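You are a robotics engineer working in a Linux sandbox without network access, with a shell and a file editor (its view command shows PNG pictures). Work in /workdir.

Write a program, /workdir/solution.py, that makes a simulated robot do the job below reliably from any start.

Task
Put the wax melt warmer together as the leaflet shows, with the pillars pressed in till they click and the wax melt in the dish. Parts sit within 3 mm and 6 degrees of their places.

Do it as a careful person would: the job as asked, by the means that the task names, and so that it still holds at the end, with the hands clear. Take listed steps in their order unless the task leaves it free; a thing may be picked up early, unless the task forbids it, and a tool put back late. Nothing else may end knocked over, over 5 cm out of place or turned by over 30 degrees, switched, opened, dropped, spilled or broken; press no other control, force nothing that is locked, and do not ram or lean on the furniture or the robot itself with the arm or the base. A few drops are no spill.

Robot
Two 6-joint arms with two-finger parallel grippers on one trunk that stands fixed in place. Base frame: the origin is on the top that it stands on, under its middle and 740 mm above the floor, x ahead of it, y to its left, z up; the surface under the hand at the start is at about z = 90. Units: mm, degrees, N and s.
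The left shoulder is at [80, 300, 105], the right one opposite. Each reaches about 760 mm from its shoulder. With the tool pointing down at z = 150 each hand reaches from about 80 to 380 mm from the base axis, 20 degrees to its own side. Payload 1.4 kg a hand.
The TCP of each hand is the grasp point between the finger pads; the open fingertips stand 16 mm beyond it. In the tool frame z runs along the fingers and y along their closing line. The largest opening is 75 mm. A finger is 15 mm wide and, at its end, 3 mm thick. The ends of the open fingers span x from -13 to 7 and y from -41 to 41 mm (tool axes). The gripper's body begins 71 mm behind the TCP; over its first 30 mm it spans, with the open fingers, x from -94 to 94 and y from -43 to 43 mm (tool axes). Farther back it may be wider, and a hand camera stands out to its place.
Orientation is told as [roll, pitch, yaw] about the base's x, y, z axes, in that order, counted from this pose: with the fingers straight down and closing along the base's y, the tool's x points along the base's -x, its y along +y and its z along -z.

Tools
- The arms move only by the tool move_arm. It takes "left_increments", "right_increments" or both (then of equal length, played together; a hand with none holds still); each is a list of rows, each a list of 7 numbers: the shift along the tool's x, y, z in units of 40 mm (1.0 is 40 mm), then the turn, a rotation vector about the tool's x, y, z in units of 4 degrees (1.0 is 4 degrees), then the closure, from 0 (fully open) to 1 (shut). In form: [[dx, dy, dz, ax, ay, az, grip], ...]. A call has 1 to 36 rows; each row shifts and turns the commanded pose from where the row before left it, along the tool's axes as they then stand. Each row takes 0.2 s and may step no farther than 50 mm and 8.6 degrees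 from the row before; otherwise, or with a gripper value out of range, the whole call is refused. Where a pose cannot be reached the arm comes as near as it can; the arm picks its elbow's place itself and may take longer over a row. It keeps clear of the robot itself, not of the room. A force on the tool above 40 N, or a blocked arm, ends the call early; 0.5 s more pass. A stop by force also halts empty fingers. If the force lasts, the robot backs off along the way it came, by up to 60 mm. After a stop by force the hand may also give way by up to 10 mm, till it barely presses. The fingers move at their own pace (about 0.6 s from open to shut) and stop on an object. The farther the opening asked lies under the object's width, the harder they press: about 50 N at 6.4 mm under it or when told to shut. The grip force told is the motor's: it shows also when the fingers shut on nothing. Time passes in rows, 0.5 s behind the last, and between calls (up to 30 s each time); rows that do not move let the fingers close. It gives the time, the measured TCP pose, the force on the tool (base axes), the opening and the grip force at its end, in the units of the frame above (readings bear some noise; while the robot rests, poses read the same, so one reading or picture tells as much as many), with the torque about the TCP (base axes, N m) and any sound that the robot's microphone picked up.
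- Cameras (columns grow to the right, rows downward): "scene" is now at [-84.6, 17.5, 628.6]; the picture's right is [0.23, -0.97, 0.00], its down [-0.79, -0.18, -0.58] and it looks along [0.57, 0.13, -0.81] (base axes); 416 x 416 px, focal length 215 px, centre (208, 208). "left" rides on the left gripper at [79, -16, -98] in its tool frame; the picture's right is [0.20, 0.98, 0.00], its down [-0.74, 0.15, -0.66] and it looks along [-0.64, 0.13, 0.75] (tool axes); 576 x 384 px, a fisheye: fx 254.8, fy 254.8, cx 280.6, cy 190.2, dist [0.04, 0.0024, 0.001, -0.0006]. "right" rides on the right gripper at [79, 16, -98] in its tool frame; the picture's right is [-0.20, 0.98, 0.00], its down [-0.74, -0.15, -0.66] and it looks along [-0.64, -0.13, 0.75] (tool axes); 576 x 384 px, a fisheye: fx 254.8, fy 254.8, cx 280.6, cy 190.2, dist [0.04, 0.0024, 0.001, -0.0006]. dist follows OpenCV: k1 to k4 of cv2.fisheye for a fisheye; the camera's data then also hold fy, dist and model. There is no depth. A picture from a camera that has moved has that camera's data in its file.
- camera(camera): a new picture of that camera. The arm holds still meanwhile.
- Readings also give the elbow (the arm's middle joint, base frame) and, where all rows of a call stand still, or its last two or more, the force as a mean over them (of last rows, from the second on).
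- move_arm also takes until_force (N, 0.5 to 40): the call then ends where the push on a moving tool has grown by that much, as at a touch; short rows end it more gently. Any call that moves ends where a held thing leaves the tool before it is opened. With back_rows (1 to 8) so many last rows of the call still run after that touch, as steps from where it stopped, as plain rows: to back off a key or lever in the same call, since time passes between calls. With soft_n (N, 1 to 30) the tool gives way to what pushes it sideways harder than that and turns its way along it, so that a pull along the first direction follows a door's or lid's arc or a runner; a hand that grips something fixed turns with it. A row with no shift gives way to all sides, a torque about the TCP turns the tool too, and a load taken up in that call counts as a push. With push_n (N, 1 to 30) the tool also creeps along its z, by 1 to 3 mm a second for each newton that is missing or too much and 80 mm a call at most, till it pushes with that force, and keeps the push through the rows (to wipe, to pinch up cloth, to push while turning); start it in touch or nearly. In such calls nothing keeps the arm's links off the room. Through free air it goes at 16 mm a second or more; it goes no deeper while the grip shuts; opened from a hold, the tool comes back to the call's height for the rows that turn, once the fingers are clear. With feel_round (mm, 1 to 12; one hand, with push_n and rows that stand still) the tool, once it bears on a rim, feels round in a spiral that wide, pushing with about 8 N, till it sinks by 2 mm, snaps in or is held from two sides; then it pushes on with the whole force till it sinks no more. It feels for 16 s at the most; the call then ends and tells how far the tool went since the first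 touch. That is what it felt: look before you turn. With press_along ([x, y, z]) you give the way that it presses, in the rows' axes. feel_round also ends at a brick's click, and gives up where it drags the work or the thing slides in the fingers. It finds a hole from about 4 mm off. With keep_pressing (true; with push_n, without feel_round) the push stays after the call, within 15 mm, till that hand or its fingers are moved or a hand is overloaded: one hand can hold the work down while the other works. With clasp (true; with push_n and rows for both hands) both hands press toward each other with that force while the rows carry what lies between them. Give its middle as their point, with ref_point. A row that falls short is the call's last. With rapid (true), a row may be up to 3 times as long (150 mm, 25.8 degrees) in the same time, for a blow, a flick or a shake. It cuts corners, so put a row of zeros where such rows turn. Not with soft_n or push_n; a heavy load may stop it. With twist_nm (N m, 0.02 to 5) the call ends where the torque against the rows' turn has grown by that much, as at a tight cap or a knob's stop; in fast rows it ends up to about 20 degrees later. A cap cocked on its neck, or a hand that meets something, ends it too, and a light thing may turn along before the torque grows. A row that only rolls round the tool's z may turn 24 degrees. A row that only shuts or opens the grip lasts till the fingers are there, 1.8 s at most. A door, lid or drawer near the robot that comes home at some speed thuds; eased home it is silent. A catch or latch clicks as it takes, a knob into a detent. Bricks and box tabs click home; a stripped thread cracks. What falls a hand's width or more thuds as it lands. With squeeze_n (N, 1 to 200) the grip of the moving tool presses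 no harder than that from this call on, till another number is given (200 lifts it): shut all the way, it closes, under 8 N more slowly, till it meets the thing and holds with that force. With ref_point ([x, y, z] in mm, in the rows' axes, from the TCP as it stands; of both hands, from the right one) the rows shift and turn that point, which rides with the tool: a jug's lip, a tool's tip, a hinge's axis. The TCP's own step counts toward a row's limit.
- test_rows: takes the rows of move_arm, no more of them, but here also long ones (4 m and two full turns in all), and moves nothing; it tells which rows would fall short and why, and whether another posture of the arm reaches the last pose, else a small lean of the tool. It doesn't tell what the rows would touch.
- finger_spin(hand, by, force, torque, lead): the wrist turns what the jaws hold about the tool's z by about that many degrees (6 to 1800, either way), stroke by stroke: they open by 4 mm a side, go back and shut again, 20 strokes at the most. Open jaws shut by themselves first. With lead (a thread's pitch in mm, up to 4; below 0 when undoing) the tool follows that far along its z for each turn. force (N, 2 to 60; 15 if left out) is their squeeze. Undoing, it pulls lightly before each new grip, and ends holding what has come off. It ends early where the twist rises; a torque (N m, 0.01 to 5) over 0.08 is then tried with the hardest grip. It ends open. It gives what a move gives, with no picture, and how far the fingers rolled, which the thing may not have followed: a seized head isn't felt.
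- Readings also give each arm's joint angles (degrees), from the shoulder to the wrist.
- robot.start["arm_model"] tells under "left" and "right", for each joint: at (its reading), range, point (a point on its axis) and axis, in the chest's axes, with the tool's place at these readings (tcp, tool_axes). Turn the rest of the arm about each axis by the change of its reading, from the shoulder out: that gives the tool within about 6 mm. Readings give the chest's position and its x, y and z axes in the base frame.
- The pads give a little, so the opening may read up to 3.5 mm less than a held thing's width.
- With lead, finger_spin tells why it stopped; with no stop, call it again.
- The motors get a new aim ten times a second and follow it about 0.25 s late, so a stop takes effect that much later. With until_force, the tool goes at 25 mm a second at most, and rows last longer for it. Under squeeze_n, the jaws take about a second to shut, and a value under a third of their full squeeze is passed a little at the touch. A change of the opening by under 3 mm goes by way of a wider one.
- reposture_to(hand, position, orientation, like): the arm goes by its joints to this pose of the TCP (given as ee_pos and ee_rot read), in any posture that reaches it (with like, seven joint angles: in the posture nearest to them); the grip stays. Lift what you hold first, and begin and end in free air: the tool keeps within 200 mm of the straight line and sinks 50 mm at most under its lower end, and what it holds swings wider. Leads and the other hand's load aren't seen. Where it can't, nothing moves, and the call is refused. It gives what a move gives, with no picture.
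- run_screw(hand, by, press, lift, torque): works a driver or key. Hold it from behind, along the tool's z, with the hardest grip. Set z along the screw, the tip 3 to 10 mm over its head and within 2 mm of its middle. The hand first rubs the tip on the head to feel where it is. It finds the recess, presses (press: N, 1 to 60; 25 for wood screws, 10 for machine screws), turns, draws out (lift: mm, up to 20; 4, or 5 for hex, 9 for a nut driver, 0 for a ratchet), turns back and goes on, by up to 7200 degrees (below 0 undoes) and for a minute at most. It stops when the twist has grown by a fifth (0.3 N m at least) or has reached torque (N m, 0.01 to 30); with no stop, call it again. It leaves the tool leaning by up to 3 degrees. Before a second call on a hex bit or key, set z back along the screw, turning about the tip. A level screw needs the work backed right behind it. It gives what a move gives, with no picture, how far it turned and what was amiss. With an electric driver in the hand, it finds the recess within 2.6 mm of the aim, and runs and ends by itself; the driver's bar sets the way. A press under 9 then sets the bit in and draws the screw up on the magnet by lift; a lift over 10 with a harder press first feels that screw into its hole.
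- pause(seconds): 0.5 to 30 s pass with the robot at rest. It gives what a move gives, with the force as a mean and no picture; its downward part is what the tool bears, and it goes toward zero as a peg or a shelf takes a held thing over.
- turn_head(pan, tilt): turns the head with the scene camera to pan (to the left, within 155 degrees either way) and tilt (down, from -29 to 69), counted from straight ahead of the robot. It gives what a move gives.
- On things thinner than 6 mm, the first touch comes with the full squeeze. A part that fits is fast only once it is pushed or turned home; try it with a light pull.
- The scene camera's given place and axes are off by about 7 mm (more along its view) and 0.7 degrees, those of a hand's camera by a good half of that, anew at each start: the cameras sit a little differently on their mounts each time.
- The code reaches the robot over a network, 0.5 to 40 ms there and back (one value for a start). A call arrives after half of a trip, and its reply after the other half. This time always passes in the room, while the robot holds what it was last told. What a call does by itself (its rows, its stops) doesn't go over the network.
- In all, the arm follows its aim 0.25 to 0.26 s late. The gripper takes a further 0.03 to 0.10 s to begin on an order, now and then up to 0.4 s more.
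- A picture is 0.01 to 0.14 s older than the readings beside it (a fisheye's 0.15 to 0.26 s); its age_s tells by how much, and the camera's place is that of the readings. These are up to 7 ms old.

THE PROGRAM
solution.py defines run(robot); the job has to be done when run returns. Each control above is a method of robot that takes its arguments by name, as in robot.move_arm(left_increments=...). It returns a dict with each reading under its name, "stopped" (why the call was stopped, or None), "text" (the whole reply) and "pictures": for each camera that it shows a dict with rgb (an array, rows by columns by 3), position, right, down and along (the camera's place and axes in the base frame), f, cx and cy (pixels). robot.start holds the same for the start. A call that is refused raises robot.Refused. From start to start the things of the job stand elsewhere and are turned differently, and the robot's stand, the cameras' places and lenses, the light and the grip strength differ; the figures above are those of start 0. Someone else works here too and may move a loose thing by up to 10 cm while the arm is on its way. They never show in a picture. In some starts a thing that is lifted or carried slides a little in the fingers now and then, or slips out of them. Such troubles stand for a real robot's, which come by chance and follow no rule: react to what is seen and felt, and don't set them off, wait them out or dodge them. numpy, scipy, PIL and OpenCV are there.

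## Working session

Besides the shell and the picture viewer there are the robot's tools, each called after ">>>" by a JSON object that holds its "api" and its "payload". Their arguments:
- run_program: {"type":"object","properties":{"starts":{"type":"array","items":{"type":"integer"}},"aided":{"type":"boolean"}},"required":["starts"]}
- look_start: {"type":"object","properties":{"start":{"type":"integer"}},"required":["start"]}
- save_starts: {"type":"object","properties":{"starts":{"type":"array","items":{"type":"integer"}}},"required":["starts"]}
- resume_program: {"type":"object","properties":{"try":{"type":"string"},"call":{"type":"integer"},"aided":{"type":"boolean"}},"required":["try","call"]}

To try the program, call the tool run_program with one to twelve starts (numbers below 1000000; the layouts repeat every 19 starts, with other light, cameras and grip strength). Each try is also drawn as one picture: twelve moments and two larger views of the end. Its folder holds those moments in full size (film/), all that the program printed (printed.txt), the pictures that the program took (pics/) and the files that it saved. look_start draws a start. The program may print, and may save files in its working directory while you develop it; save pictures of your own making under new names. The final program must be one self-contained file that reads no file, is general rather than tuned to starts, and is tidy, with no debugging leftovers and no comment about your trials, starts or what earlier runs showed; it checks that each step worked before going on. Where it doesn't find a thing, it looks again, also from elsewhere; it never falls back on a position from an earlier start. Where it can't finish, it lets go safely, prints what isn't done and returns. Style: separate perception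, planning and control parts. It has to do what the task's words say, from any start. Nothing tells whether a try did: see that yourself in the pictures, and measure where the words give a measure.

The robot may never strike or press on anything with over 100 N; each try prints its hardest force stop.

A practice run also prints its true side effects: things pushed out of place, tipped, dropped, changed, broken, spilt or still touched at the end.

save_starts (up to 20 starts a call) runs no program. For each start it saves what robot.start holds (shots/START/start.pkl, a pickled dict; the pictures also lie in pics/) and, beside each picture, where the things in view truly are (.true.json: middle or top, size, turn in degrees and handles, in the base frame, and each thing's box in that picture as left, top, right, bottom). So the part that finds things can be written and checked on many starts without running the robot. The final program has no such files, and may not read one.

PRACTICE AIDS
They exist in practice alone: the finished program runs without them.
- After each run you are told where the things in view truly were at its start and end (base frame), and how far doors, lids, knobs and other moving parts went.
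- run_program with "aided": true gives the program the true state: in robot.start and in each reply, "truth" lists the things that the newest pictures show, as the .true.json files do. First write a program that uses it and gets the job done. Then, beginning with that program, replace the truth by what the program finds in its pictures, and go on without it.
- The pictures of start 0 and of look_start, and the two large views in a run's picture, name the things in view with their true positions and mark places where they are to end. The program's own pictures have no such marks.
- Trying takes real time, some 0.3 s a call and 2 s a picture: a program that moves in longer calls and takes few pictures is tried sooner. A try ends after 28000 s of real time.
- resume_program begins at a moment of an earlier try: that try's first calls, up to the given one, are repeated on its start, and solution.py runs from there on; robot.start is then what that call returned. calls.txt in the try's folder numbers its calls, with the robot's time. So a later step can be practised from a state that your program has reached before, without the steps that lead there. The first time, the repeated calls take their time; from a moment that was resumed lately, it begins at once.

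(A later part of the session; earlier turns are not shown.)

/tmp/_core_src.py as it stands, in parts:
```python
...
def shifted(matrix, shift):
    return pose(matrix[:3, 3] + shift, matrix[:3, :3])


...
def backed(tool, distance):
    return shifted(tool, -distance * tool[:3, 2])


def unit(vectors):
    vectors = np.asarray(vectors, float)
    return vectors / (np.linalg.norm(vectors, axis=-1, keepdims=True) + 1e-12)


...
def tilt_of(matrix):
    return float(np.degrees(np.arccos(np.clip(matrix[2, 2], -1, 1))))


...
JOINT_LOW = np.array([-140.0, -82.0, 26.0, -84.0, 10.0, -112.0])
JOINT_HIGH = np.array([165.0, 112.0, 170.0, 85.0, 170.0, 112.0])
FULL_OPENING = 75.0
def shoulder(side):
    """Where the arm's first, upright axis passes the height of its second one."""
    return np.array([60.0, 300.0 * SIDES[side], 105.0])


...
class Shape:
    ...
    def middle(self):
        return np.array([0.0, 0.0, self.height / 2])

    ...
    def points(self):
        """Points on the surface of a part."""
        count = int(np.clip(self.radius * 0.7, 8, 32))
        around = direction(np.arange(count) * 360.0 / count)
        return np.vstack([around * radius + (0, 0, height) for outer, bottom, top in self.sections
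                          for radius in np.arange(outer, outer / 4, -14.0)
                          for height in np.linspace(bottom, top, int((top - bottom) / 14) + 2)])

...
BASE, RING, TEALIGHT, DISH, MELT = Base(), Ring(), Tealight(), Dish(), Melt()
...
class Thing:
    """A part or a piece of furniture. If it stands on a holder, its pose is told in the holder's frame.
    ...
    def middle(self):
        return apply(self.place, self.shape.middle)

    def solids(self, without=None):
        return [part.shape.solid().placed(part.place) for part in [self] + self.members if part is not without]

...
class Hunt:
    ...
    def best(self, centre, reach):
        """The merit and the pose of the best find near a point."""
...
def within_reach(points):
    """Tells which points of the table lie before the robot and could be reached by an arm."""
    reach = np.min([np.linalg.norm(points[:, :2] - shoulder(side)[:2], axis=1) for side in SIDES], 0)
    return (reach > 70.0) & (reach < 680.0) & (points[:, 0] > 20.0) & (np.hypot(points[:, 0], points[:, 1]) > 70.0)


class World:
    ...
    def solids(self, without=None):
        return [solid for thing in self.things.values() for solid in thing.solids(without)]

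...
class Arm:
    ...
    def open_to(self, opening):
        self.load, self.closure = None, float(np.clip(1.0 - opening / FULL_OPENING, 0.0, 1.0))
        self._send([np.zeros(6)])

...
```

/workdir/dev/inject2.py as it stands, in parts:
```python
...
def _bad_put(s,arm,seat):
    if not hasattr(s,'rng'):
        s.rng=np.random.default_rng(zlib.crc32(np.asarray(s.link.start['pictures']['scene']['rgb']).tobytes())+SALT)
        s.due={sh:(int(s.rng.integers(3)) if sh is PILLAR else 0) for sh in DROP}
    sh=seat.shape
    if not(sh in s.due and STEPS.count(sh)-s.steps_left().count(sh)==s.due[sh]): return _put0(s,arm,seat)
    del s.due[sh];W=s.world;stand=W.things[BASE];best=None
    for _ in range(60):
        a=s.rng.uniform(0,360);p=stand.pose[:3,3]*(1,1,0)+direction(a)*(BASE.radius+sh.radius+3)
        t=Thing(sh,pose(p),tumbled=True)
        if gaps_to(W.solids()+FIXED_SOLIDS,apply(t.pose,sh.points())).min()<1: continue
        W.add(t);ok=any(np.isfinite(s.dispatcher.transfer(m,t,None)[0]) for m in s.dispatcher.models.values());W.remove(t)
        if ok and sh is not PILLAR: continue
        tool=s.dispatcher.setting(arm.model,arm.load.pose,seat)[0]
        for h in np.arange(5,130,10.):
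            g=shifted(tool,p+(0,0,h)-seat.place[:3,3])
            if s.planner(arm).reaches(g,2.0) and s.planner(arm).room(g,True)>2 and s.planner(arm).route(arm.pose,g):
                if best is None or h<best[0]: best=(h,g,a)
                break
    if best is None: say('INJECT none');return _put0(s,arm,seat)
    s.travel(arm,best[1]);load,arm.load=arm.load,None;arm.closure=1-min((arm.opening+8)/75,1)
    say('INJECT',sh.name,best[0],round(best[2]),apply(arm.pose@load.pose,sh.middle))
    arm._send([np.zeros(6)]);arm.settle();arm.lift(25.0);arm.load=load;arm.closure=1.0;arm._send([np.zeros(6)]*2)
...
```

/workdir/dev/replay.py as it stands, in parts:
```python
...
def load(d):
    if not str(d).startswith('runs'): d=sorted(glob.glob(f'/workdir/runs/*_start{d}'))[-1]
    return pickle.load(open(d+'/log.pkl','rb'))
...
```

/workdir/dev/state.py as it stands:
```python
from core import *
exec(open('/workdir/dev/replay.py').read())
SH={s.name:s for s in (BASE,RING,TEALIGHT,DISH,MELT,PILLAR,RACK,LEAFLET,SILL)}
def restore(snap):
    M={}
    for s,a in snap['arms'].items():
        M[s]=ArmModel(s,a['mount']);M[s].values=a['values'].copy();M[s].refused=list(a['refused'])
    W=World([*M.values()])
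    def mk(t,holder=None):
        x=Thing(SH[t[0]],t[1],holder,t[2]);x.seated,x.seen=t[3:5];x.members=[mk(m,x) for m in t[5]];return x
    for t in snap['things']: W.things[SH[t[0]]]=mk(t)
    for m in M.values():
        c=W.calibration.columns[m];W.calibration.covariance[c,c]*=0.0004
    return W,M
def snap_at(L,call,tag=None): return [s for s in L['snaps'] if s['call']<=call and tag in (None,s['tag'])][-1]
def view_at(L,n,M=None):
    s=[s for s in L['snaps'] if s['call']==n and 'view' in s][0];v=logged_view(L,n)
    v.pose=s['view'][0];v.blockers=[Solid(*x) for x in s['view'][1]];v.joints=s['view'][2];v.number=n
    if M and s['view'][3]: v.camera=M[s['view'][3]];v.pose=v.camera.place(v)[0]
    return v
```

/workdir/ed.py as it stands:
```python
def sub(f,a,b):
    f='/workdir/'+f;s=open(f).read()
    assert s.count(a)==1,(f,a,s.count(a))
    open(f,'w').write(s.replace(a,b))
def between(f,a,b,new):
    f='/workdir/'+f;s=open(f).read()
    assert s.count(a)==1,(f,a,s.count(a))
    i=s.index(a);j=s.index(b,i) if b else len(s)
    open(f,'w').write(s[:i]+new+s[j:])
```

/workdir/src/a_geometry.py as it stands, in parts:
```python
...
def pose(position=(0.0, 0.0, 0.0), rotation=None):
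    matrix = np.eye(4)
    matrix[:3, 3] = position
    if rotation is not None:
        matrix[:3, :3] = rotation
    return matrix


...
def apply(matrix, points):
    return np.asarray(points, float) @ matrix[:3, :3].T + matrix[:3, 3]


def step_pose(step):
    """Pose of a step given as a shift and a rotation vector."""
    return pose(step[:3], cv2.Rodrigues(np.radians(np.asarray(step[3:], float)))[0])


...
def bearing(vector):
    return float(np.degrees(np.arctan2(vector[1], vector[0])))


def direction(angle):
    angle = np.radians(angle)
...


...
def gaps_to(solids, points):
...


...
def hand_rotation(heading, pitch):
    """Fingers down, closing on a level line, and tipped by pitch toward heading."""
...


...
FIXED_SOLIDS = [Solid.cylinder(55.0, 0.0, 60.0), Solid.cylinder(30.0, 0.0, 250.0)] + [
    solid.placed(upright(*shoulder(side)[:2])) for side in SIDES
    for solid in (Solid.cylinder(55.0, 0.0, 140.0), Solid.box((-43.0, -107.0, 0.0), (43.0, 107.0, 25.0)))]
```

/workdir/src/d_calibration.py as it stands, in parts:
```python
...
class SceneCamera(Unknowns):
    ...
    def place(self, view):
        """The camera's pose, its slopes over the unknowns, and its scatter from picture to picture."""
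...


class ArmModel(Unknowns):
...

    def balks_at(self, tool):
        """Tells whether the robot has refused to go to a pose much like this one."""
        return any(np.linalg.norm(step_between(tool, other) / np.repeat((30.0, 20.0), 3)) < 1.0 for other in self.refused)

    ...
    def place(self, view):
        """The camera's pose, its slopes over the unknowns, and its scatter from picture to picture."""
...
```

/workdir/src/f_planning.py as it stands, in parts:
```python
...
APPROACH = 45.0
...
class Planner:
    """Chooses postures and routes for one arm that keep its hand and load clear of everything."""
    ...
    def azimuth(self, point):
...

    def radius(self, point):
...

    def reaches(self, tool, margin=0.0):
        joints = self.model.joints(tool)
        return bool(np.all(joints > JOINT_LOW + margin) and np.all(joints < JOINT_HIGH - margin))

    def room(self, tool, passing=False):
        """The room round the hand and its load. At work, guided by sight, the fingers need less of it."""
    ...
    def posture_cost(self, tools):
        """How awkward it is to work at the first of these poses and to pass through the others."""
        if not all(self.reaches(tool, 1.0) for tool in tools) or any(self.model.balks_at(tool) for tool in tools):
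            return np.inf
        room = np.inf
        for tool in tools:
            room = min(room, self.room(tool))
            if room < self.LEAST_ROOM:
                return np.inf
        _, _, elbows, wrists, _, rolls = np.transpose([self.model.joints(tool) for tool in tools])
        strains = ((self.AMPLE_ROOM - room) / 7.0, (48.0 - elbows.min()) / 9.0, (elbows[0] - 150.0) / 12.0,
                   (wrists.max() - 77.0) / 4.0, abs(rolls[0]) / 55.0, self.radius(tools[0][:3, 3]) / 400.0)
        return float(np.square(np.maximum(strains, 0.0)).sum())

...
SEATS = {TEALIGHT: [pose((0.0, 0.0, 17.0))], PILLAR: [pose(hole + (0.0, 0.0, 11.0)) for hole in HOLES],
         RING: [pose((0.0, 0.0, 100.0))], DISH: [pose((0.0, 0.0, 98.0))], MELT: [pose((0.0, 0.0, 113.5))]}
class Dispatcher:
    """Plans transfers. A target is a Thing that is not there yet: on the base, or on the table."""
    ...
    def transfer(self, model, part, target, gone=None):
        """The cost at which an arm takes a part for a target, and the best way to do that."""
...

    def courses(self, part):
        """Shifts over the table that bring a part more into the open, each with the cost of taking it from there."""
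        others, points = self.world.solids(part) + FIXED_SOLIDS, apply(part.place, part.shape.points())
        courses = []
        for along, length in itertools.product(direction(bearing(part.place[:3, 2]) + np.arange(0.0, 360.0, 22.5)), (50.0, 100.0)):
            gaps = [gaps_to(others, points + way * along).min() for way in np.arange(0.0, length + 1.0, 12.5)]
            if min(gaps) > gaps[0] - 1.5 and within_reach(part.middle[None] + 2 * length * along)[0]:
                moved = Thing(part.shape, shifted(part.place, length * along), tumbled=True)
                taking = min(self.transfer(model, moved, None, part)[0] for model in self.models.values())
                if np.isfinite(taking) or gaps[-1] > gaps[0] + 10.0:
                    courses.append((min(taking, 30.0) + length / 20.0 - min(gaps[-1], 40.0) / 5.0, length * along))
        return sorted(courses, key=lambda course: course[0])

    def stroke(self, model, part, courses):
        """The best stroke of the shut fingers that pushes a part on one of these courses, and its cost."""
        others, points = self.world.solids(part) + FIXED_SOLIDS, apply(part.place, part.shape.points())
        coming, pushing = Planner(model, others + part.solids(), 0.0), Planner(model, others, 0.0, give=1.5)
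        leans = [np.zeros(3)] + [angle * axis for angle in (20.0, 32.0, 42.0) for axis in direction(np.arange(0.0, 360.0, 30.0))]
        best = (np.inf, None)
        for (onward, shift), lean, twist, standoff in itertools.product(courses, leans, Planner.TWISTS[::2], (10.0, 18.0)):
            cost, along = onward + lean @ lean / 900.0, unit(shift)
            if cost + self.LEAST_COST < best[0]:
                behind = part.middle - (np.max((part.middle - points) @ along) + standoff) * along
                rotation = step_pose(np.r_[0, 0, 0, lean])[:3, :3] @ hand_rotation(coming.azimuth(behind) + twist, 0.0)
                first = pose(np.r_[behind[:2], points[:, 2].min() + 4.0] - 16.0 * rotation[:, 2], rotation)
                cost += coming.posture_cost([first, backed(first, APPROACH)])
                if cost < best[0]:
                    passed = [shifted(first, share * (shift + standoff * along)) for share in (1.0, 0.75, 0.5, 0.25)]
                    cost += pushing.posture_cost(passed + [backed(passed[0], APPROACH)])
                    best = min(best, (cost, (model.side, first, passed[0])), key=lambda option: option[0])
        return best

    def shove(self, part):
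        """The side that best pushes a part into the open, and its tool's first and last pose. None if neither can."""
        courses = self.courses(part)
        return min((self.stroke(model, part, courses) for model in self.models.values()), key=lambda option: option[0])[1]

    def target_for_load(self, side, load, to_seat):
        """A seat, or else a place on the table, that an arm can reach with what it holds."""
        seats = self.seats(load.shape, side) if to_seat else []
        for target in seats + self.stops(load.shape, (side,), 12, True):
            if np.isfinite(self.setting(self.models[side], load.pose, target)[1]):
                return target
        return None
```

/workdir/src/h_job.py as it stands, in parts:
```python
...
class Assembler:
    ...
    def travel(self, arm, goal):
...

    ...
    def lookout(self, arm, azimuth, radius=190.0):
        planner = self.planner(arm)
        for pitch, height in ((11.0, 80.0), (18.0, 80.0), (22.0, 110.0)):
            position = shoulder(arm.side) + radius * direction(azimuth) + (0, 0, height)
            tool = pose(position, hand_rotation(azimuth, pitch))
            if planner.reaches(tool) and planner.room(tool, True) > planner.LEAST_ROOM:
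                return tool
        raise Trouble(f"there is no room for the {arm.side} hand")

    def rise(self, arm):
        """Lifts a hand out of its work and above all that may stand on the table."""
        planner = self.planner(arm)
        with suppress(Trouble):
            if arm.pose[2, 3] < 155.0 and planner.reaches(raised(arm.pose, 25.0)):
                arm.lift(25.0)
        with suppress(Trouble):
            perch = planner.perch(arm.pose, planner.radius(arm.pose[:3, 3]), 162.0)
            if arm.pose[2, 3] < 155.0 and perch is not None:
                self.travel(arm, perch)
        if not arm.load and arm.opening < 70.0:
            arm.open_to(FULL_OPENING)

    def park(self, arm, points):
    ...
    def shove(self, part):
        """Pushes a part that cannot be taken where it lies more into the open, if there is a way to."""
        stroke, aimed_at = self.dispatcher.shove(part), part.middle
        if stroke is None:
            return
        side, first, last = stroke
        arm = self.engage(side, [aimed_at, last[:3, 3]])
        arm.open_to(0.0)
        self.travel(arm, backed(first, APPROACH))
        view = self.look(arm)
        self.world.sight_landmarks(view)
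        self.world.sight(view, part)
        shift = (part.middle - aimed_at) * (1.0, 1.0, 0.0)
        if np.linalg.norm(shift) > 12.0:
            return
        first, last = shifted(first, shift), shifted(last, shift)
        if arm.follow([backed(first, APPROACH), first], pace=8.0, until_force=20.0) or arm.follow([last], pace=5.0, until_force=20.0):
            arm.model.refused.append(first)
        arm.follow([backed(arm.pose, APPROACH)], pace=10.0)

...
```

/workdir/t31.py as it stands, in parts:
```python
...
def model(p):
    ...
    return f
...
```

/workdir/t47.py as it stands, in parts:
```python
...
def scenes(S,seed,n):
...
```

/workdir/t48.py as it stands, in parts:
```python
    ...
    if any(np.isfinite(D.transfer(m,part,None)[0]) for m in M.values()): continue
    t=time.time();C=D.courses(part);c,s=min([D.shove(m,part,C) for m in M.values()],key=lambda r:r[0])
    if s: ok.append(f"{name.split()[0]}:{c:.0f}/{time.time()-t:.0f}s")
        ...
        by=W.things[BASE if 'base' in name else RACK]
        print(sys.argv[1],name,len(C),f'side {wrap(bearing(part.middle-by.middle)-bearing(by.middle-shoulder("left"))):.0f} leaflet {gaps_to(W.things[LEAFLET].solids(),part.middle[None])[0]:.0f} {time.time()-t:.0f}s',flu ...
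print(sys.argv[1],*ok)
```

>>> {"api": "run_program", "payload": {"starts": [291,292,293,294,295,297], "aided": true}}

```text
start 291: the program ran to its end; ended at 2338 s after 1173 calls; force stops 0; side effects: none; picture: runs/029_start291/film.png
truly, at the start (base frame, mm): slate base middle [506.0, -217.0, 11.0], turned 83.0 degrees; tealight middle [269.0, 335.0, 8.0], turned 54.0 degrees; dish ring middle [240.0, -50.0, 5.0], turned 96.0 degrees; melt dish middle [379.0, -81.0, 16.0], turned -122.0 degrees; wax melt middle [374.0, 395.0, 10.0], turned 94.0 degrees; brass pillar middle [378.0, 211.0, 60.0], turned -63.0 degrees; brass pillar middle [399.0, 171.0, 60.0], turned -63.0 degrees; brass pillar middle [419.0, 131.0, 60.0], turned -63.0 degrees; pillar rack middle [399.0, 171.0, 11.0], turned -63.0 degrees; warmer leaflet middle [617.0, 309.0, 133.0], turned -89.0 degrees
truly, at the end (base frame, mm): slate base middle [506.0, -217.0, 11.0], turned 83.0 degrees; tealight middle [506.0, -217.0, 25.0], turned -91.0 degrees; dish ring middle [507.0, -217.0, 105.0], turned 83.0 degrees; melt dish middle [507.0, -217.0, 114.0], turned -147.0 degrees; wax melt middle [563.0, -267.0, 10.0], turned -10.0 degrees; brass pillar middle [464.0, -212.0, 60.0], turned -111.0 degrees; brass pillar middle [524.0, -256.0, 60.0], turned -115.0 degrees; brass pillar middle [532.0, -182.0, 60.0], turned -99.0 degrees; pillar rack middle [398.0, 170.0, 11.0], turned -62.0 degrees; warmer leaflet middle [617.0, 309.0, 133.0], turned -89.0 degrees
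truly, parts that move: second window handle turns from 0 (shut) to 90 (open) degrees: 0 at the start, 0 to 0 on the way, 0 at the end
Trouble: the brass pillar slipped out of the fingers.
Trouble: the wax melt slipped out of the fingers.
Trouble: the wax melt slipped out of the fingers.
Trouble: the wax melt or its place is out of reach.
Trouble: the wax melt or its place is out of reach.
Trouble: the wax melt or its place is out of reach.
Trouble: the wax melt or its place is out of reach.
Trouble: the wax melt or its place is out of reach.
Trouble: the wax melt or its place is out of reach.
Trouble: the wax melt or its place is out of reach.
Trouble: the wax melt or its place is out of reach.
Trouble: the wax melt or its place is out of reach.
Trouble: the wax melt or its place is out of reach.
Trouble: the wax melt or its place is out of reach.
Trouble: the wax melt or its place is out of reach.
Trouble: the wax melt or its place is out of reach.
Trouble: the wax melt or its place is out of reach.
Trouble: the wax melt or its place is out of reach.
Trouble: the wax melt or its place is out of reach.
Trouble: the wax melt or its place is out of reach.
Trouble: the wax melt or its place is out of reach.
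Not put in place: wax melt.

start 292: the program ran to its end; ended at 2341 s after 1152 calls; force stops 0; side effects: none; picture: runs/029_start292/film.png
truly, at the start (base frame, mm): slate base middle [328.0, 232.0, 11.0], turned 142.0 degrees; tealight middle [297.0, 380.0, 8.0], turned 55.0 degrees; dish ring middle [253.0, 109.0, 5.0], turned -131.0 degrees; melt dish middle [392.0, 6.0, 16.0], turned -92.0 degrees; wax melt middle [181.0, 444.0, 10.0], turned -96.0 degrees; brass pillar middle [561.0, 348.0, 60.0], turned -135.0 degrees; brass pillar middle [529.0, 316.0, 60.0], turned -135.0 degrees; brass pillar middle [497.0, 284.0, 60.0], turned -135.0 degrees; second window handle middle [555.0, -193.0, 487.0], turned to 0.0 degrees (shut 0.0, open 90.0); pillar rack middle [529.0, 316.0, 11.0], turned -135.0 degrees
truly, at the end (base frame, mm): slate base middle [328.0, 232.0, 11.0], turned 142.0 degrees; tealight middle [328.0, 232.0, 25.0], turned 22.0 degrees; dish ring middle [328.0, 232.0, 105.0], turned -98.0 degrees; melt dish middle [329.0, 233.0, 114.0], turned -65.0 degrees; wax melt middle [390.0, 192.0, 10.0], turned 153.0 degrees; brass pillar middle [312.0, 272.0, 60.0], turned -147.0 degrees; brass pillar middle [302.0, 198.0, 60.0], turned -175.0 degrees; brass pillar middle [371.0, 226.0, 60.0], turned 171.0 degrees; second window handle middle [555.0, -193.0, 487.0], turned to 0.0 degrees (shut 0.0, open 90.0)
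truly, parts that move: second window handle turns from 0 (shut) to 90 (open) degrees: 0 at the start, 0 to 0 on the way, 0 at the end
Trouble: the brass pillar slipped out of the fingers.
Trouble: the wax melt slipped out of the fingers.
Trouble: the wax melt or its place is out of reach.
Trouble: the wax melt or its place is out of reach.
Trouble: the wax melt or its place is out of reach.
Trouble: the wax melt or its place is out of reach.
Trouble: the wax melt or its place is out of reach.
Trouble: the wax melt or its place is out of reach.
Trouble: the wax melt or its place is out of reach.
Trouble: the wax melt or its place is out of reach.
Trouble: the wax melt or its place is out of reach.
Trouble: the wax melt or its place is out of reach.
Trouble: the wax melt or its place is out of reach.
Trouble: the wax melt or its place is out of reach.
Trouble: the wax melt or its place is out of reach.
Trouble: the wax melt or its place is out of reach.
Trouble: the wax melt or its place is out of reach.
Trouble: the wax melt or its place is out of reach.
Trouble: the wax melt or its place is out of reach.
Trouble: the wax melt or its place is out of reach.
Trouble: the wax melt or its place is out of reach.
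Not put in place: wax melt.

start 293: the program ran to its end; ended at 2175 s after 981 calls; force stops 0; side effects: none; picture: runs/029_start293/film.png
truly, at the start (base frame, mm): slate base middle [378.0, 426.0, 11.0], turned 133.0 degrees; tealight middle [243.0, 180.0, 8.0], turned -80.0 degrees; dish ring middle [191.0, 22.0, 5.0], turned 170.0 degrees; melt dish middle [381.0, -64.0, 16.0], turned 176.0 degrees; wax melt middle [632.0, 328.0, 10.0], turned -138.0 degrees; brass pillar middle [394.0, 253.0, 60.0], turned -153.0 degrees; brass pillar middle [354.0, 232.0, 60.0], turned -153.0 degrees; brass pillar middle [314.0, 212.0, 60.0], turned -153.0 degrees; pillar rack middle [354.0, 232.0, 11.0], turned -153.0 degrees; warmer leaflet middle [635.0, 109.0, 133.0], turned -136.0 degrees; second window handle middle [555.0, -263.0, 487.0], turned to 0.0 degrees (shut 0.0, open 90.0)
truly, at the end (base frame, mm): slate base middle [378.0, 426.0, 11.0], turned 133.0 degrees; tealight middle [377.0, 426.0, 25.0], turned 51.0 degrees; dish ring middle [378.0, 426.0, 105.0], turned -107.0 degrees; melt dish middle [457.0, 469.0, 16.0], turned -114.0 degrees; wax melt middle [632.0, 328.0, 10.0], turned -138.0 degrees; brass pillar middle [346.0, 397.0, 60.0], turned -126.0 degrees; brass pillar middle [419.0, 413.0, 60.0], turned -102.0 degrees; pillar rack middle [354.0, 232.0, 11.0], turned -153.0 degrees; second window handle middle [555.0, -263.0, 487.0], turned to 0.0 degrees (shut 0.0, open 90.0)
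truly, parts that move: second window handle turns from 0 (shut) to 90 (open) degrees: 0 at the start, 0 to 0 on the way, 0 at the end
Trouble: the brass pillar slipped out of the fingers.
Trouble: the melt dish slipped out of the fingers.
Trouble: the melt dish or its place is out of reach.
Trouble: the melt dish or its place is out of reach.
Trouble: the melt dish or its place is out of reach.
Trouble: the melt dish or its place is out of reach.
Trouble: the melt dish or its place is out of reach.
Trouble: the melt dish or its place is out of reach.
Trouble: the melt dish or its place is out of reach.
Trouble: the melt dish or its place is out of reach.
Trouble: the melt dish or its place is out of reach.
Trouble: the melt dish or its place is out of reach.
Trouble: the melt dish or its place is out of reach.
Trouble: the melt dish or its place is out of reach.
Trouble: the melt dish or its place is out of reach.
Trouble: the melt dish or its place is out of reach.
Trouble: the melt dish or its place is out of reach.
Trouble: the melt dish or its place is out of reach.
Trouble: the melt dish or its place is out of reach.
Trouble: the melt dish or its place is out of reach.
Trouble: the melt dish or its place is out of reach.
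Not put in place: melt dish, wax melt.

start 294: the program ran to its end; ended at 2102 s after 1173 calls; force stops 0; side effects: none; picture: runs/029_start294/film.png
truly, at the start (base frame, mm): slate base middle [351.0, 405.0, 11.0], turned -35.0 degrees; tealight middle [436.0, 139.0, 8.0], turned -100.0 degrees; dish ring middle [262.0, 215.0, 5.0], turned 66.0 degrees; melt dish middle [468.0, -55.0, 16.0], turned 57.0 degrees; wax melt middle [492.0, 177.0, 10.0], turned -139.0 degrees; brass pillar middle [560.0, 321.0, 60.0], turned -134.0 degrees; brass pillar middle [529.0, 289.0, 60.0], turned -134.0 degrees; brass pillar middle [498.0, 256.0, 60.0], turned -134.0 degrees; pillar rack middle [529.0, 289.0, 11.0], turned -134.0 degrees; warmer leaflet middle [714.0, 158.0, 133.0], turned -137.0 degrees; second window handle middle [590.0, -228.0, 487.0], turned to 0.0 degrees (shut 0.0, open 90.0)
truly, at the end (base frame, mm): slate base middle [351.0, 406.0, 11.0], turned -35.0 degrees; tealight middle [351.0, 405.0, 25.0], turned -57.0 degrees; dish ring middle [351.0, 406.0, 105.0], turned 85.0 degrees; melt dish middle [352.0, 406.0, 114.0], turned 117.0 degrees; wax melt middle [424.0, 402.0, 10.0], turned -100.0 degrees; brass pillar middle [309.0, 409.0, 60.0], turned -112.0 degrees; brass pillar middle [370.0, 367.0, 60.0], turned -82.0 degrees
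truly, parts that move: second window handle turns from 0 (shut) to 90 (open) degrees: 0 at the start, 0 to 0 on the way, 0 at the end
Trouble: the brass pillar slipped out of the fingers.
Trouble: the brass pillar is out of the left hand's reach.
Trouble: the brass pillar or its place is out of reach.
Trouble: the brass pillar slipped out of the fingers.
Trouble: the brass pillar slipped out of the fingers.
Trouble: the dish ring does not go into its place.
Trouble: the dish ring does not go into its place.
Trouble: the wax melt slipped out of the fingers.
Trouble: the wax melt or its place is out of reach.
Trouble: the wax melt or its place is out of reach.
Trouble: the wax melt or its place is out of reach.
Trouble: the wax melt or its place is out of reach.
Trouble: the wax melt or its place is out of reach.
Trouble: the wax melt or its place is out of reach.
Trouble: the wax melt or its place is out of reach.
Trouble: the wax melt or its place is out of reach.
Trouble: the wax melt or its place is out of reach.
Trouble: the wax melt or its place is out of reach.
Trouble: the wax melt or its place is out of reach.
Trouble: the wax melt or its place is out of reach.
Trouble: the wax melt or its place is out of reach.
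Not put in place: wax melt.

start 295: the program ran to its end; ended at 2406 s after 1033 calls; force stops 0; side effects: none; picture: runs/029_start295/film.png
truly, at the start (base frame, mm): slate base middle [241.0, 165.0, 11.0], turned -47.0 degrees; tealight middle [364.0, 277.0, 8.0], turned 108.0 degrees; dish ring middle [84.0, -88.0, 5.0], turned 49.0 degrees; melt dish middle [413.0, -61.0, 16.0], turned -86.0 degrees; wax melt middle [242.0, 376.0, 10.0], turned -78.0 degrees; brass pillar middle [474.0, 154.0, 60.0], turned -124.0 degrees; brass pillar middle [449.0, 117.0, 60.0], turned -124.0 degrees; brass pillar middle [424.0, 80.0, 60.0], turned -124.0 degrees; pillar rack middle [449.0, 117.0, 11.0], turned -124.0 degrees; warmer leaflet middle [655.0, 88.0, 133.0], turned -139.0 degrees; second window handle middle [520.0, -299.0, 487.0], turned to 0.0 degrees (shut 0.0, open 90.0)
truly, at the end (base frame, mm): slate base middle [241.0, 165.0, 11.0], turned -47.0 degrees; tealight middle [242.0, 166.0, 25.0], turned 76.0 degrees; dish ring middle [242.0, 165.0, 105.0], turned 73.0 degrees; melt dish middle [175.0, 229.0, 16.0], turned -137.0 degrees; wax melt middle [242.0, 376.0, 10.0], turned -78.0 degrees; brass pillar middle [200.0, 177.0, 60.0], turned -131.0 degrees; brass pillar middle [273.0, 195.0, 60.0], turned -102.0 degrees; brass pillar middle [251.0, 123.0, 60.0], turned -137.0 degrees; second window handle middle [520.0, -299.0, 487.0], turned to 0.0 degrees (shut 0.0, open 90.0)
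truly, parts that move: second window handle turns from 0 (shut) to 90 (open) degrees: 0 at the start, 0 to 0 on the way, 0 at the end
Trouble: the brass pillar slipped out of the fingers.
Trouble: the dish ring slipped out of the fingers.
Trouble: the melt dish slipped out of the fingers.
Trouble: the melt dish or its place is out of reach.
Trouble: the melt dish or its place is out of reach.
Trouble: the melt dish or its place is out of reach.
Trouble: the melt dish or its place is out of reach.
Trouble: the melt dish or its place is out of reach.
Trouble: the melt dish or its place is out of reach.
Trouble: the melt dish or its place is out of reach.
Trouble: the melt dish or its place is out of reach.
Trouble: the melt dish or its place is out of reach.
Trouble: the melt dish or its place is out of reach.
Trouble: the melt dish or its place is out of reach.
Trouble: the melt dish or its place is out of reach.
Trouble: the melt dish or its place is out of reach.
Trouble: the melt dish or its place is out of reach.
Trouble: the melt dish or its place is out of reach.
Trouble: the melt dish or its place is out of reach.
Trouble: the melt dish or its place is out of reach.
Trouble: the melt dish or its place is out of reach.
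Not put in place: melt dish, wax melt.

start 297: the program ran to its end; ended at 1906 s after 1043 calls; force stops 0; side effects: none; picture: runs/029_start297/film.png
truly, at the start (base frame, mm): slate base middle [308.0, 307.0, 11.0], turned -79.0 degrees; tealight middle [340.0, 156.0, 8.0], turned 37.0 degrees; dish ring middle [219.0, 97.0, 5.0], turned 22.0 degrees; melt dish middle [301.0, -53.0, 16.0], turned -88.0 degrees; wax melt middle [462.0, 384.0, 10.0], turned 53.0 degrees; brass pillar middle [562.0, 342.0, 60.0], turned -128.0 degrees; brass pillar middle [534.0, 307.0, 60.0], turned -128.0 degrees; brass pillar middle [506.0, 272.0, 60.0], turned -128.0 degrees; second window handle middle [555.0, -193.0, 487.0], turned to 0.0 degrees (shut 0.0, open 90.0)
truly, at the end (base frame, mm): slate base middle [308.0, 307.0, 11.0], turned -80.0 degrees; tealight middle [307.0, 307.0, 25.0], turned 65.0 degrees; dish ring middle [308.0, 307.0, 105.0], turned 40.0 degrees; melt dish middle [309.0, 307.0, 114.0], turned -31.0 degrees; wax melt middle [377.0, 326.0, 10.0], turned 74.0 degrees; brass pillar middle [280.0, 340.0, 60.0], turned -122.0 degrees; brass pillar middle [293.0, 266.0, 60.0], turned -122.0 degrees; brass pillar middle [350.0, 315.0, 60.0], turned -121.0 degrees; second window handle middle [555.0, -193.0, 487.0], turned to 0.0 degrees (shut 0.0, open 90.0)
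truly, parts that move: second window handle turns from 0 (shut) to 90 (open) degrees: 0 at the start, 0 to 0 on the way, 0 at the end
Trouble: the brass pillar slipped out of the fingers.
Trouble: the wax melt slipped out of the fingers.
Trouble: the wax melt or its place is out of reach.
Trouble: the wax melt or its place is out of reach.
Trouble: the wax melt or its place is out of reach.
Trouble: the wax melt or its place is out of reach.
Trouble: the wax melt or its place is out of reach.
Trouble: the wax melt or its place is out of reach.
Trouble: the wax melt or its place is out of reach.
Trouble: the wax melt or its place is out of reach.
Trouble: the wax melt or its place is out of reach.
Trouble: the wax melt or its place is out of reach.
Trouble: the wax melt or its place is out of reach.
Trouble: the wax melt or its place is out of reach.
Trouble: the wax melt or its place is out of reach.
Trouble: the wax melt or its place is out of reach.
Trouble: the wax melt or its place is out of reach.
Trouble: the wax melt or its place is out of reach.
Trouble: the wax melt or its place is out of reach.
Trouble: the wax melt or its place is out of reach.
Trouble: the wax melt or its place is out of reach.
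Not put in place: wax melt.
```

```bash
cd /workdir; grep -c "STROKE None" runs/029*/dev.txt | tr '\n' ' '; grep -h "STROKE (" runs/029*/dev.txt | head; cat > t49.py <<'EOF'
import sys,time;sys.path.insert(0,'dev')
from state import *
def stuck():
  for d in sorted(glob.glob('runs/029_*')):
    L=load(d);W,M=restore([s for s in L['snaps'] if s['tag']=='move'][-1]);part=[t for t in W.things.values() if t.tumbled][0]
    yield d,W,M,Dispatcher(W,M),part
if __name__=='__main__':
 rng=np.random.default_rng(0)
 for d,W,M,D,part in stuck():
    C=D.courses(part);stand=W.things[BASE];others=W.solids(part)+FIXED_SOLIDS;pts=apply(part.place,part.shape.points())
    print(d,part.shape.name,part.middle.round(),'base',stand.middle.round(),'courses',[(round(c),round(bearing(s)),round(np.linalg.norm(s))) for c,s in C][:7])
    for m in M.values():
        P=Planner(m,others+part.solids(),0.0);best=[]
        if P.radius(part.middle)>680: continue
        for k in range(6000):
            a=rng.uniform(0,360);along=direction(a)
            if min(gaps_to(others,pts+w*along).min() for w in (10,25))<gaps_to(others,pts).min()-1.5: continue
            behind=part.middle-(np.max((part.middle-pts)@along)+rng.uniform(8,30))*along;lean=rng.uniform(0,50)*direction(rng.uniform(0,360));tw=rng.uniform(-130,130)
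            R=step_pose(np.r_[0,0,0,lean])[:3,:3]@hand_rotation(P.azimuth(behind)+tw,0.)
            T=pose(np.r_[behind[:2],4.0]-16*R[:,2],R)
            if P.reaches(T,1.0): best.append((round(P.room(T),1),round(a),round(np.linalg.norm(lean)),round(tw)))
        print('   ',m.side,f'r{P.radius(part.middle):.0f}',len(best),sorted(best)[-4:])
EOF
export OMP_NUM_THREADS=1; python3 t49.py; grep -n "JOINT_LOW\b.*=" -A1 src/a_geometry.py
```

```text
runs/029_start291/dev.txt:18 runs/029_start292/dev.txt:19 runs/029_start293/dev.txt:19 runs/029_start294/dev.txt:14 runs/029_start295/dev.txt:18 runs/029_start297/dev.txt:19 runs/029_start291 wax melt [ 561. -282.    9.] base [ 505. -231.   11.] courses [(-1, -97, 100), (-1, -120, 100), (-1, -75, 100), (0, -52, 100), (2, -142, 100), (2, -30, 100), (3, -97, 50)]
    right r501 1457 [(10.6, 36, 15, -107), (12.6, 55, 15, -110), (15.1, 58, 23, -88), (15.3, 60, 16, -113)]
runs/029_start292 wax melt [387. 191.   9.] base [324. 232.  11.] courses [(-2, 11, 50), (-2, -102, 100), (-2, -124, 100), (-1, -12, 50), (0, 33, 50), (1, -102, 50), (2, -79, 100)]
    left r344 2651 [(6.9, 62, 10, 4), (7.2, 230, 31, 76), (8.4, 60, 35, -98), (13.0, 52, 29, -86)]
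    right r590 448 [(3.9, 67, 44, 112), (4.3, 40, 47, -62), (6.4, 71, 31, -90), (13.3, 66, 30, -87)]
runs/029_start293 melt dish [458. 472.  14.] base [378. 429.  11.] courses [(-4, 0, 50), (-3, -22, 50), (-3, 45, 50), (-3, 68, 50), (-2, 22, 50), (-1, -67, 100), (-1, -45, 100)]
    left r434 2101 [(10.9, 289, 24, 99), (11.4, 124, 31, -14), (12.6, 125, 32, 16), (17.7, 292, 27, 96)]
runs/029_start294 wax melt [416. 416.  10.] base [341. 418.  11.] courses [(-4, -16, 50), (-3, 29, 50), (-2, 7, 50), (-2, -83, 100), (-2, -38, 50), (-2, -61, 50), (-2, 7, 100)]
    left r375 2535 [(6.7, 291, 20, 47), (7.1, 276, 12, 27), (7.2, 280, 16, 54), (9.7, 258, 12, 29)]
runs/029_start295 melt dish [176. 228.  15.] base [244. 163.  11.] courses [(1, 45, 100), (2, 68, 50), (2, 90, 50), (2, 68, 100), (3, 90, 100), (5, 45, 50), (9, 112, 50)]
    left r137 2850 [(9.9, 214, 25, 115), (10.7, 207, 28, 72), (11.6, 217, 24, 67), (13.9, 231, 22, 62)]
    right r540 860 [(0.5, 86, 27, 100), (1.5, 53, 41, 78), (2.2, 61, 38, 41), (3.9, 40, 45, -99)]
runs/029_start297 wax melt [385. 329.   9.] base [315. 310.  11.] courses [(-3, 3, 50), (-2, -19, 50), (-2, 48, 50), (-2, 71, 100), (-2, 26, 50), (-2, -64, 100), (-2, 48, 100)]
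    left r327 2514 [(11.9, 284, 19, 58), (12.8, 102, 32, -61), (13.0, 106, 37, -9), (15.5, 288, 22, 69)]
202:JOINT_LOW = np.array([-140.0, -82.0, 26.0, -84.0, 10.0, -112.0])
203-JOINT_HIGH = np.array([165.0, 112.0, 170.0, 85.0, 170.0, 112.0])
```

```bash
cd /workdir && cat > /tmp/e1.py <<'EOF'
exec(open('/workdir/ed.py').read())
between('src/f_planning.py','    def stroke(self','    def shove(self','''    def stroke(self, model, part, courses):
        """The best stroke, and its cost, with which one finger of the open hand pushes a part on one of these courses."""
        others, points = self.world.solids(part) + FIXED_SOLIDS, apply(part.place, part.shape.points())
        coming, pushing = Planner(model, others + part.solids(), FULL_OPENING), Planner(model, others, FULL_OPENING, give=1.0)
        random, best = np.random.default_rng(0), (np.inf, None)
        for (onward, shift), finger in itertools.product(courses * 400, (-1.0, 1.0)):
            along, standoff, lean = unit(shift), random.uniform(6.0, 20.0), np.r_[random.normal(0.0, 20.0, 2), 0.0]
            tip = np.r_[(part.middle - (np.max((part.middle - points) @ along) + standoff) * along)[:2], points[:, 2].min() + 4.0]
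            rotation = step_pose(np.r_[0, 0, 0, lean])[:3, :3] @ hand_rotation(coming.azimuth(tip) + random.uniform(-110, 110), 0.0)
            first = pose(tip - rotation @ (0.0, finger * (FULL_OPENING / 2 + 1.5), 16.0), rotation)
            cost = onward + lean @ lean / 900.0 + 4.0 * (along @ rotation[:, 0]) ** 2
            if cost + self.LEAST_COST < best[0]:
                cost += coming.posture_cost([first, backed(first, APPROACH)])
            if cost + self.LEAST_COST < best[0]:
                passed = [shifted(first, share * (shift + standoff * along)) for share in (1.0, 0.75, 0.5, 0.3, 0.15)]
                cost += pushing.posture_cost(passed + [backed(passed[0], APPROACH)])
                best = min(best, (cost, (model.side, first, passed[0])), key=lambda option: option[0])
        return best

''')
sub('src/h_job.py','''        arm.open_to(0.0)
        self.travel(arm, backed(first''','''        arm.open_to(FULL_OPENING)
        self.travel(arm, backed(first''')
EOF
python3 /tmp/e1.py; cat > t50.py <<'EOF'
from t49 import *
for d,W,M,D,part in stuck():
    t=time.time();C=D.courses(part);R=[D.stroke(m,part,C) for m in M.values()]
    print(d,[(round(c),s[0],round(180-tilt_of(s[1])),round(bearing((s[2]-s[1])[:3,3])),round(np.linalg.norm((s[2]-s[1])[:3,3])),round(abs(unit((s[2]-s[1])[:3,3])@s[1][:3,0]),2)) for c,s in R if s],f'{time.time()-t:.0f}s',flush=True)
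EOF
sed -i 's/D.shove(m,part,C)/D.stroke(m,part,C)/; s/ leaflet {gaps_to(W.things\[LEAFLET\].solids(),part.middle\[None\])\[0\]:.0f}//' t48.py
export OMP_NUM_THREADS=1; (timeout 560 python3 t48.py melt 1 40 > /tmp/a.txt 2>&1 &) ; python3 t50.py;  for s in pillar tealight dish; do timeout 150 python3 t48.py $s 1 40; done; cat /tmp/a.txt
```

```text
runs/029_start291 [] 9s
runs/029_start292 [] 14s
runs/029_start293 [(7, 'left', 42, -22, 57, np.float64(0.13))] 11s
runs/029_start294 [] 14s
runs/029_start295 [] 12s
runs/029_start297 [(8, 'left', 29, -64, 119, np.float64(0.42))] 11s
pillar 9 L10 k1 rack r460 tw86 tilt90 0 side -57 0s
pillar 14 L13 k1 base r147 tw-56 tilt90 11 side -165 13s
pillar 25 L7 k2 rack r545 tw-82 tilt90 4 side 16 2s
pillar 28 L13 k2 rack r424 tw62 tilt90 2 side -30 1s
pillar 12:14/11s
tealight 1 L16 k0 rack r505 tw68 tilt180 2 side -77 1s
tealight 27 L17 k0 rack r384 tw-76 tilt180 1 side 8 1s
tealight 7:14/7s 13:1/9s 15:21/4s 17:10/7s 23:3/6s 25:7/8s
dish 20 L14 k5 base r519 tw-13 tilt0 10 side -66 6s
dish 37 L2 k5 base r369 tw52 tilt90 7 side -8 5s
dish 2:3/6s 8:14/7s 12:22/1s 15:11/10s 33:5/12s 38:6/10s
melt 12 L11 k6 base r298 tw85 tilt0 7 side -138 10s
melt 13 L14 k6 base r531 tw9 tilt90 12 side -47 6s
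melt 15 L17 k6 base r368 tw-1 tilt90 6 side -130 9s
melt 16 L14 k6 base r507 tw-17 tilt90 14 side 70 7s
melt 25 L2 k6 base r358 tw27 tilt90 9 side -3 6s
melt 30 L18 k6 base r410 tw-14 tilt90 17 side -12 12s
melt 33 L3 k6 base r338 tw-39 tilt90 14 side -51 10s
melt 39 L3 k6 rack r337 tw-4 tilt0 8 side -160 7s
melt 0:4/8s 1:6/7s 3:4/10s 4:8/14s 7:17/1s 9:12/12s 10:4/12s 11:4/8s 17:9/8s 19:12/12s 20:3/7s 27:38/12s 28:7/13s 29:6/11s 31:9/11s 32:2/6s 34:6/7s
```

```bash
cd /workdir && cat > /tmp/e1.py <<'EOF'
exec(open('/workdir/ed.py').read())
between('src/f_planning.py','    def courses(self','    def target_for_load','''    def target_for_load''')
sub('src/f_planning.py','    def target_for_load    def target_for_load','    def target_for_load')
open('/workdir/src/f_planning.py','a').write('''

class Stroke(NamedTuple):
    """A straight push with one finger, from the first tool pose to the last."""

    cost: float
    room: float
    side: str
    opening: float
    first: np.ndarray
    last: np.ndarray


class Shove:
    """Plans how to push a part that cannot be taken where it lies more into the open."""

    # A stroke is chosen by: the finger's offset, its gap behind the part, two leans and the twist of the hand.
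    SPREAD = np.array([45.0, 6.0, 20.0, 20.0, 60.0])

    def __init__(self, dispatcher, part):
        self.dispatcher, self.part = dispatcher, part
        self.others = dispatcher.world.solids(part) + FIXED_SOLIDS
        self.points = apply(part.place, part.shape.points())

    def best(self):
        """Breeds strokes from random ones, and gives the best that has room enough, or None."""
        random, bred = np.random.default_rng(0), []
        families = list(itertools.product(self.dispatcher.models.values(), self._courses()))
        for size, kept, young in ((1.0, None, 60), (0.4, 24, 25), (0.25, 12, 40), (0.15, 8, 40), (0.08, 4, 60)):
            parents = [entry[1:] for entry in bred[:kept]] if kept else [(family, np.zeros(5)) for family in families]
            for family, choice in parents:
                brood = [(self._stroke(*family, child), family, child)
                         for child in [choice, *random.normal(choice, size * self.SPREAD, (young, 5))]]
                bred = [entry for entry in bred if entry[2] is not choice]
                bred += sorted((entry for entry in brood if entry[0]), key=lambda entry: entry[0].cost)[:1 if kept else 3]
            bred.sort(key=lambda entry: entry[0].cost)
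        return next((stroke for stroke, _, _ in bred if stroke.room >= Planner.LEAST_ROOM), None)

    def _courses(self):
        """Shifts over the table that do not jam the part, each with the cost of taking it from there."""
        part, courses = self.part, []
        for angle, length in itertools.product(np.arange(0.0, 360.0, 20.0), (45.0, 100.0)):
            along = direction(bearing(part.place[:3, 2]) + angle)
            gaps = [gaps_to(self.others, self.points + way * along).min() for way in np.linspace(0.0, length, 7)]
            if min(gaps) > gaps[0] - 1.5 and within_reach(part.middle[None] + 2 * length * along)[0]:
                moved = Thing(part.shape, shifted(part.place, length * along), tumbled=True)
                taking = min(self.dispatcher.transfer(model, moved, None, part)[0] for model in self.dispatcher.models.values())
                if np.isfinite(taking) or gaps[-1] > gaps[0] + 8.0:
                    courses.append((min(taking, 25.0) + length / 20.0 - min(gaps[-1], 40.0) / 5.0, length * along))
        return courses

    def _stroke(self, model, course, choice):
        finger, standoff = np.clip(choice[0], -39.0, 39.0), np.clip(12.0 + choice[1], 6.0, 25.0)
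        opening, along, middle = max(2 * abs(finger) - 3.0, 0.0), unit(course[1]), self.part.middle
        tip = middle - (np.max((middle - self.points) @ along) + standoff) * along
        tip[2] = self.points[:, 2].min() + 4.0
        rotation = step_pose(np.r_[0, 0, 0, choice[2:4], 0])[:3, :3] @ hand_rotation(bearing(tip - shoulder(model.side)) + choice[4], 0.0)
        first = pose(tip - rotation @ (0.0, finger, 16.0), rotation)
        passed = [shifted(first, share * (course[1] + standoff * along)) for share in (0.15, 0.3, 0.5, 0.75, 1.0)]
        tools = [backed(first, APPROACH), first, *passed, backed(passed[-1], APPROACH)]
        if not all(model.reaches(tool, 2.0) for tool in tools) or model.balks_at(first):
            return None
        coming, pushing = Planner(model, self.others + self.part.solids(), opening), Planner(model, self.others, opening)
        room = min((coming if k < 2 else pushing).room(tool) for k, tool in enumerate(tools))
        cost = course[0] + choice[2:4] @ choice[2:4] / 900.0 + 4.0 * (along @ rotation[:, 0]) ** 2 + 3.0 * max(10.0 - room, 0.0)
        return Stroke(cost, room, model.side, opening, first, passed[-1])
''')
sub('src/f_planning.py','''    def reaches(self, tool, margin=0.0):
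        joints = self.model.joints(tool)
        return bool(np.all(joints > JOINT_LOW + margin) and np.all(joints < JOINT_HIGH - margin))

''','')
sub('src/d_calibration.py','''    def balks_at(self''','''    def reaches(self, tool, margin=0.0):
        joints = self.joints(tool)
        return bool(np.all(joints > JOINT_LOW + margin) and np.all(joints < JOINT_HIGH - margin))

    def balks_at(self''')
EOF
python3 /tmp/e1.py; sed -i 's/self\.reaches(/self.model.reaches(/g' src/f_planning.py; sed -i 's/planner\.reaches(/arm.model.reaches(/g' src/h_job.py; sed -i 's/s\.planner(arm)\.reaches(/arm.model.reaches(/g' dev/inject*.py; grep -n "reaches(" src/*.py | cut -c1-110
cat > t50.py <<'EOF'
from t49 import *
def tell(s): return s and f"c{s.cost:.0f} room{s.room:.1f} {s.side} o{s.opening:.0f} lean{180-tilt_of(s.first):.0f} len{np.linalg.norm((s.last-s.first)[:3,3]):.0f} edge{abs(unit((s.last-s.first)[:3,3])@s.first[:3,0]):.1f}"
if __name__=='__main__':
  for d,W,M,D,part in stuck():
    t=time.time();print(d,tell(Shove(D,part).best()),f'{time.time()-t:.0f}s',flush=True)
EOF
cat > t48.py <<'EOF'
from t47 import *
S={s.name.split()[-1]:s for s in SEATS}[sys.argv[1]];ok=[];bad=[]
for name,W,M,D,part in scenes(S,int(sys.argv[2]),int(sys.argv[3])):
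    if any(np.isfinite(D.transfer(m,part,None)[0]) for m in M.values()): continue
    t=time.time();s=Shove(D,part).best();(ok if s else bad).append(f"{name.split()[0]}:{s.cost if s else 0:.0f}/{time.time()-t:.0f}s")
print(sys.argv[1],*ok,'NONE',*bad)
EOF
export OMP_NUM_THREADS=1; (timeout 560 python3 t48.py melt 1 40 > /tmp/a.txt 2>&1 &) ; python3 t50.py;  for s in pillar tealight dish; do timeout 150 python3 t48.py $s 1 40; done; cat /tmp/a.txt
```

```text
src/d_calibration.py:58:    def reaches(self, tool, margin=0.0):
src/f_planning.py:155:        if not all(self.model.reaches(tool, 1.0) for tool in tools) or any(self.model.ba
src/f_planning.py:214:            if self.model.reaches(tool, 2.0) and not self.model.balks_at(tool) and self.
src/f_planning.py:224:            if self.model.reaches(perch, 1.0):
src/f_planning.py:278:            if station[2, 3] > 260.0 or not self.model.reaches(station, 1.0) or not clea
src/f_planning.py:481:        if not all(model.reaches(tool, 2.0) for tool in tools) or model.balks_at(first):
src/h_job.py:143:            if arm.model.reaches(tool) and planner.room(tool, True) > planner.LEAST_ROOM:
src/h_job.py:151:            if arm.pose[2, 3] < 155.0 and arm.model.reaches(raised(arm.pose, 25.0)):
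runs/029_start291 c27 room8.8 right o57 lean33 len60 edge0.6 12s
runs/029_start292 c16 room4.2 left o75 lean7 len107 edge0.0 17s
runs/029_start293 c-2 room10.0 left o75 lean25 len54 edge0.2 13s
runs/029_start294 c2 room9.6 left o75 lean25 len112 edge0.6 15s
runs/029_start295 None 23s
runs/029_start297 c6 room10.0 left o75 lean27 len63 edge0.5 14s
pillar 12:9/10s 14:9/17s NONE 9:0/0s 25:0/5s 28:0/5s
tealight 7:5/8s 13:-3/19s 15:10/9s 17:3/9s 23:-1/13s 25:1/9s NONE 1:0/5s 27:0/4s
dish 2:-2/9s 8:2/9s 15:4/9s 33:-2/15s 38:-2/13s NONE 12:0/0s 20:0/8s 37:0/9s
melt 0:2/11s 1:1/8s 3:2/17s 4:0/15s 7:20/2s 9:-0/23s 10:-0/16s 11:4/9s 16:7/8s 17:2/9s 19:-0/17s 20:-2/13s 27:16/11s 28:4/13s 29:-2/20s 31:1/12s 32:0/7s 33:35/12s 34:2/6s NONE 12:0/17s 13:0/9s 15:0/16s 25:0/10s 30:0/10s 39:0/11s
```

```bash
cd /workdir && grep -n -A24 "def shove" src/h_job.py; grep -n "shove" dev/trace.py src/f_planning.py | cut -c1-160
```

```text
182:    def shove(self, part):
183-        """Pushes a part that cannot be taken where it lies more into the open, if there is a way to."""
184-        stroke, aimed_at = self.dispatcher.shove(part), part.middle
185-        if stroke is None:
186-            return
187-        side, first, last = stroke
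188-        arm = self.engage(side, [aimed_at, last[:3, 3]])
189-        arm.open_to(FULL_OPENING)
190-        self.travel(arm, backed(first, APPROACH))
191-        view = self.look(arm)
192-        self.world.sight_landmarks(view)
193-        self.world.sight(view, part)
194-        shift = (part.middle - aimed_at) * (1.0, 1.0, 0.0)
195-        if np.linalg.norm(shift) > 12.0:
196-            return
197-        first, last = shifted(first, shift), shifted(last, shift)
198-        if arm.follow([backed(first, APPROACH), first], pace=8.0, until_force=20.0) or arm.follow([last], pace=5.0, until_force=20.0):
199-            arm.model.refused.append(first)
200-        arm.follow([backed(arm.pose, APPROACH)], pace=10.0)
201-
202-    def hover(self, arm, part, target):
203-        """Brings the open hand over a part, wherever that turns out to be.
204-
205-        Gives the way to take it, or None if it lies otherwise than the move was planned for.
206-        """
dev/trace.py:60:_wrap(Dispatcher,'shove',lambda s,r,*a: say('    STROKE',r and (r[0],r[1][:3,3].round(),r[2][:3,3].round(),round(180-tilt_of(r[1])))))
dev/trace.py:67:for _n in ('take','put','survey','withdraw','hunt','lay_down','lose','shove'): _enter(_n)
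```

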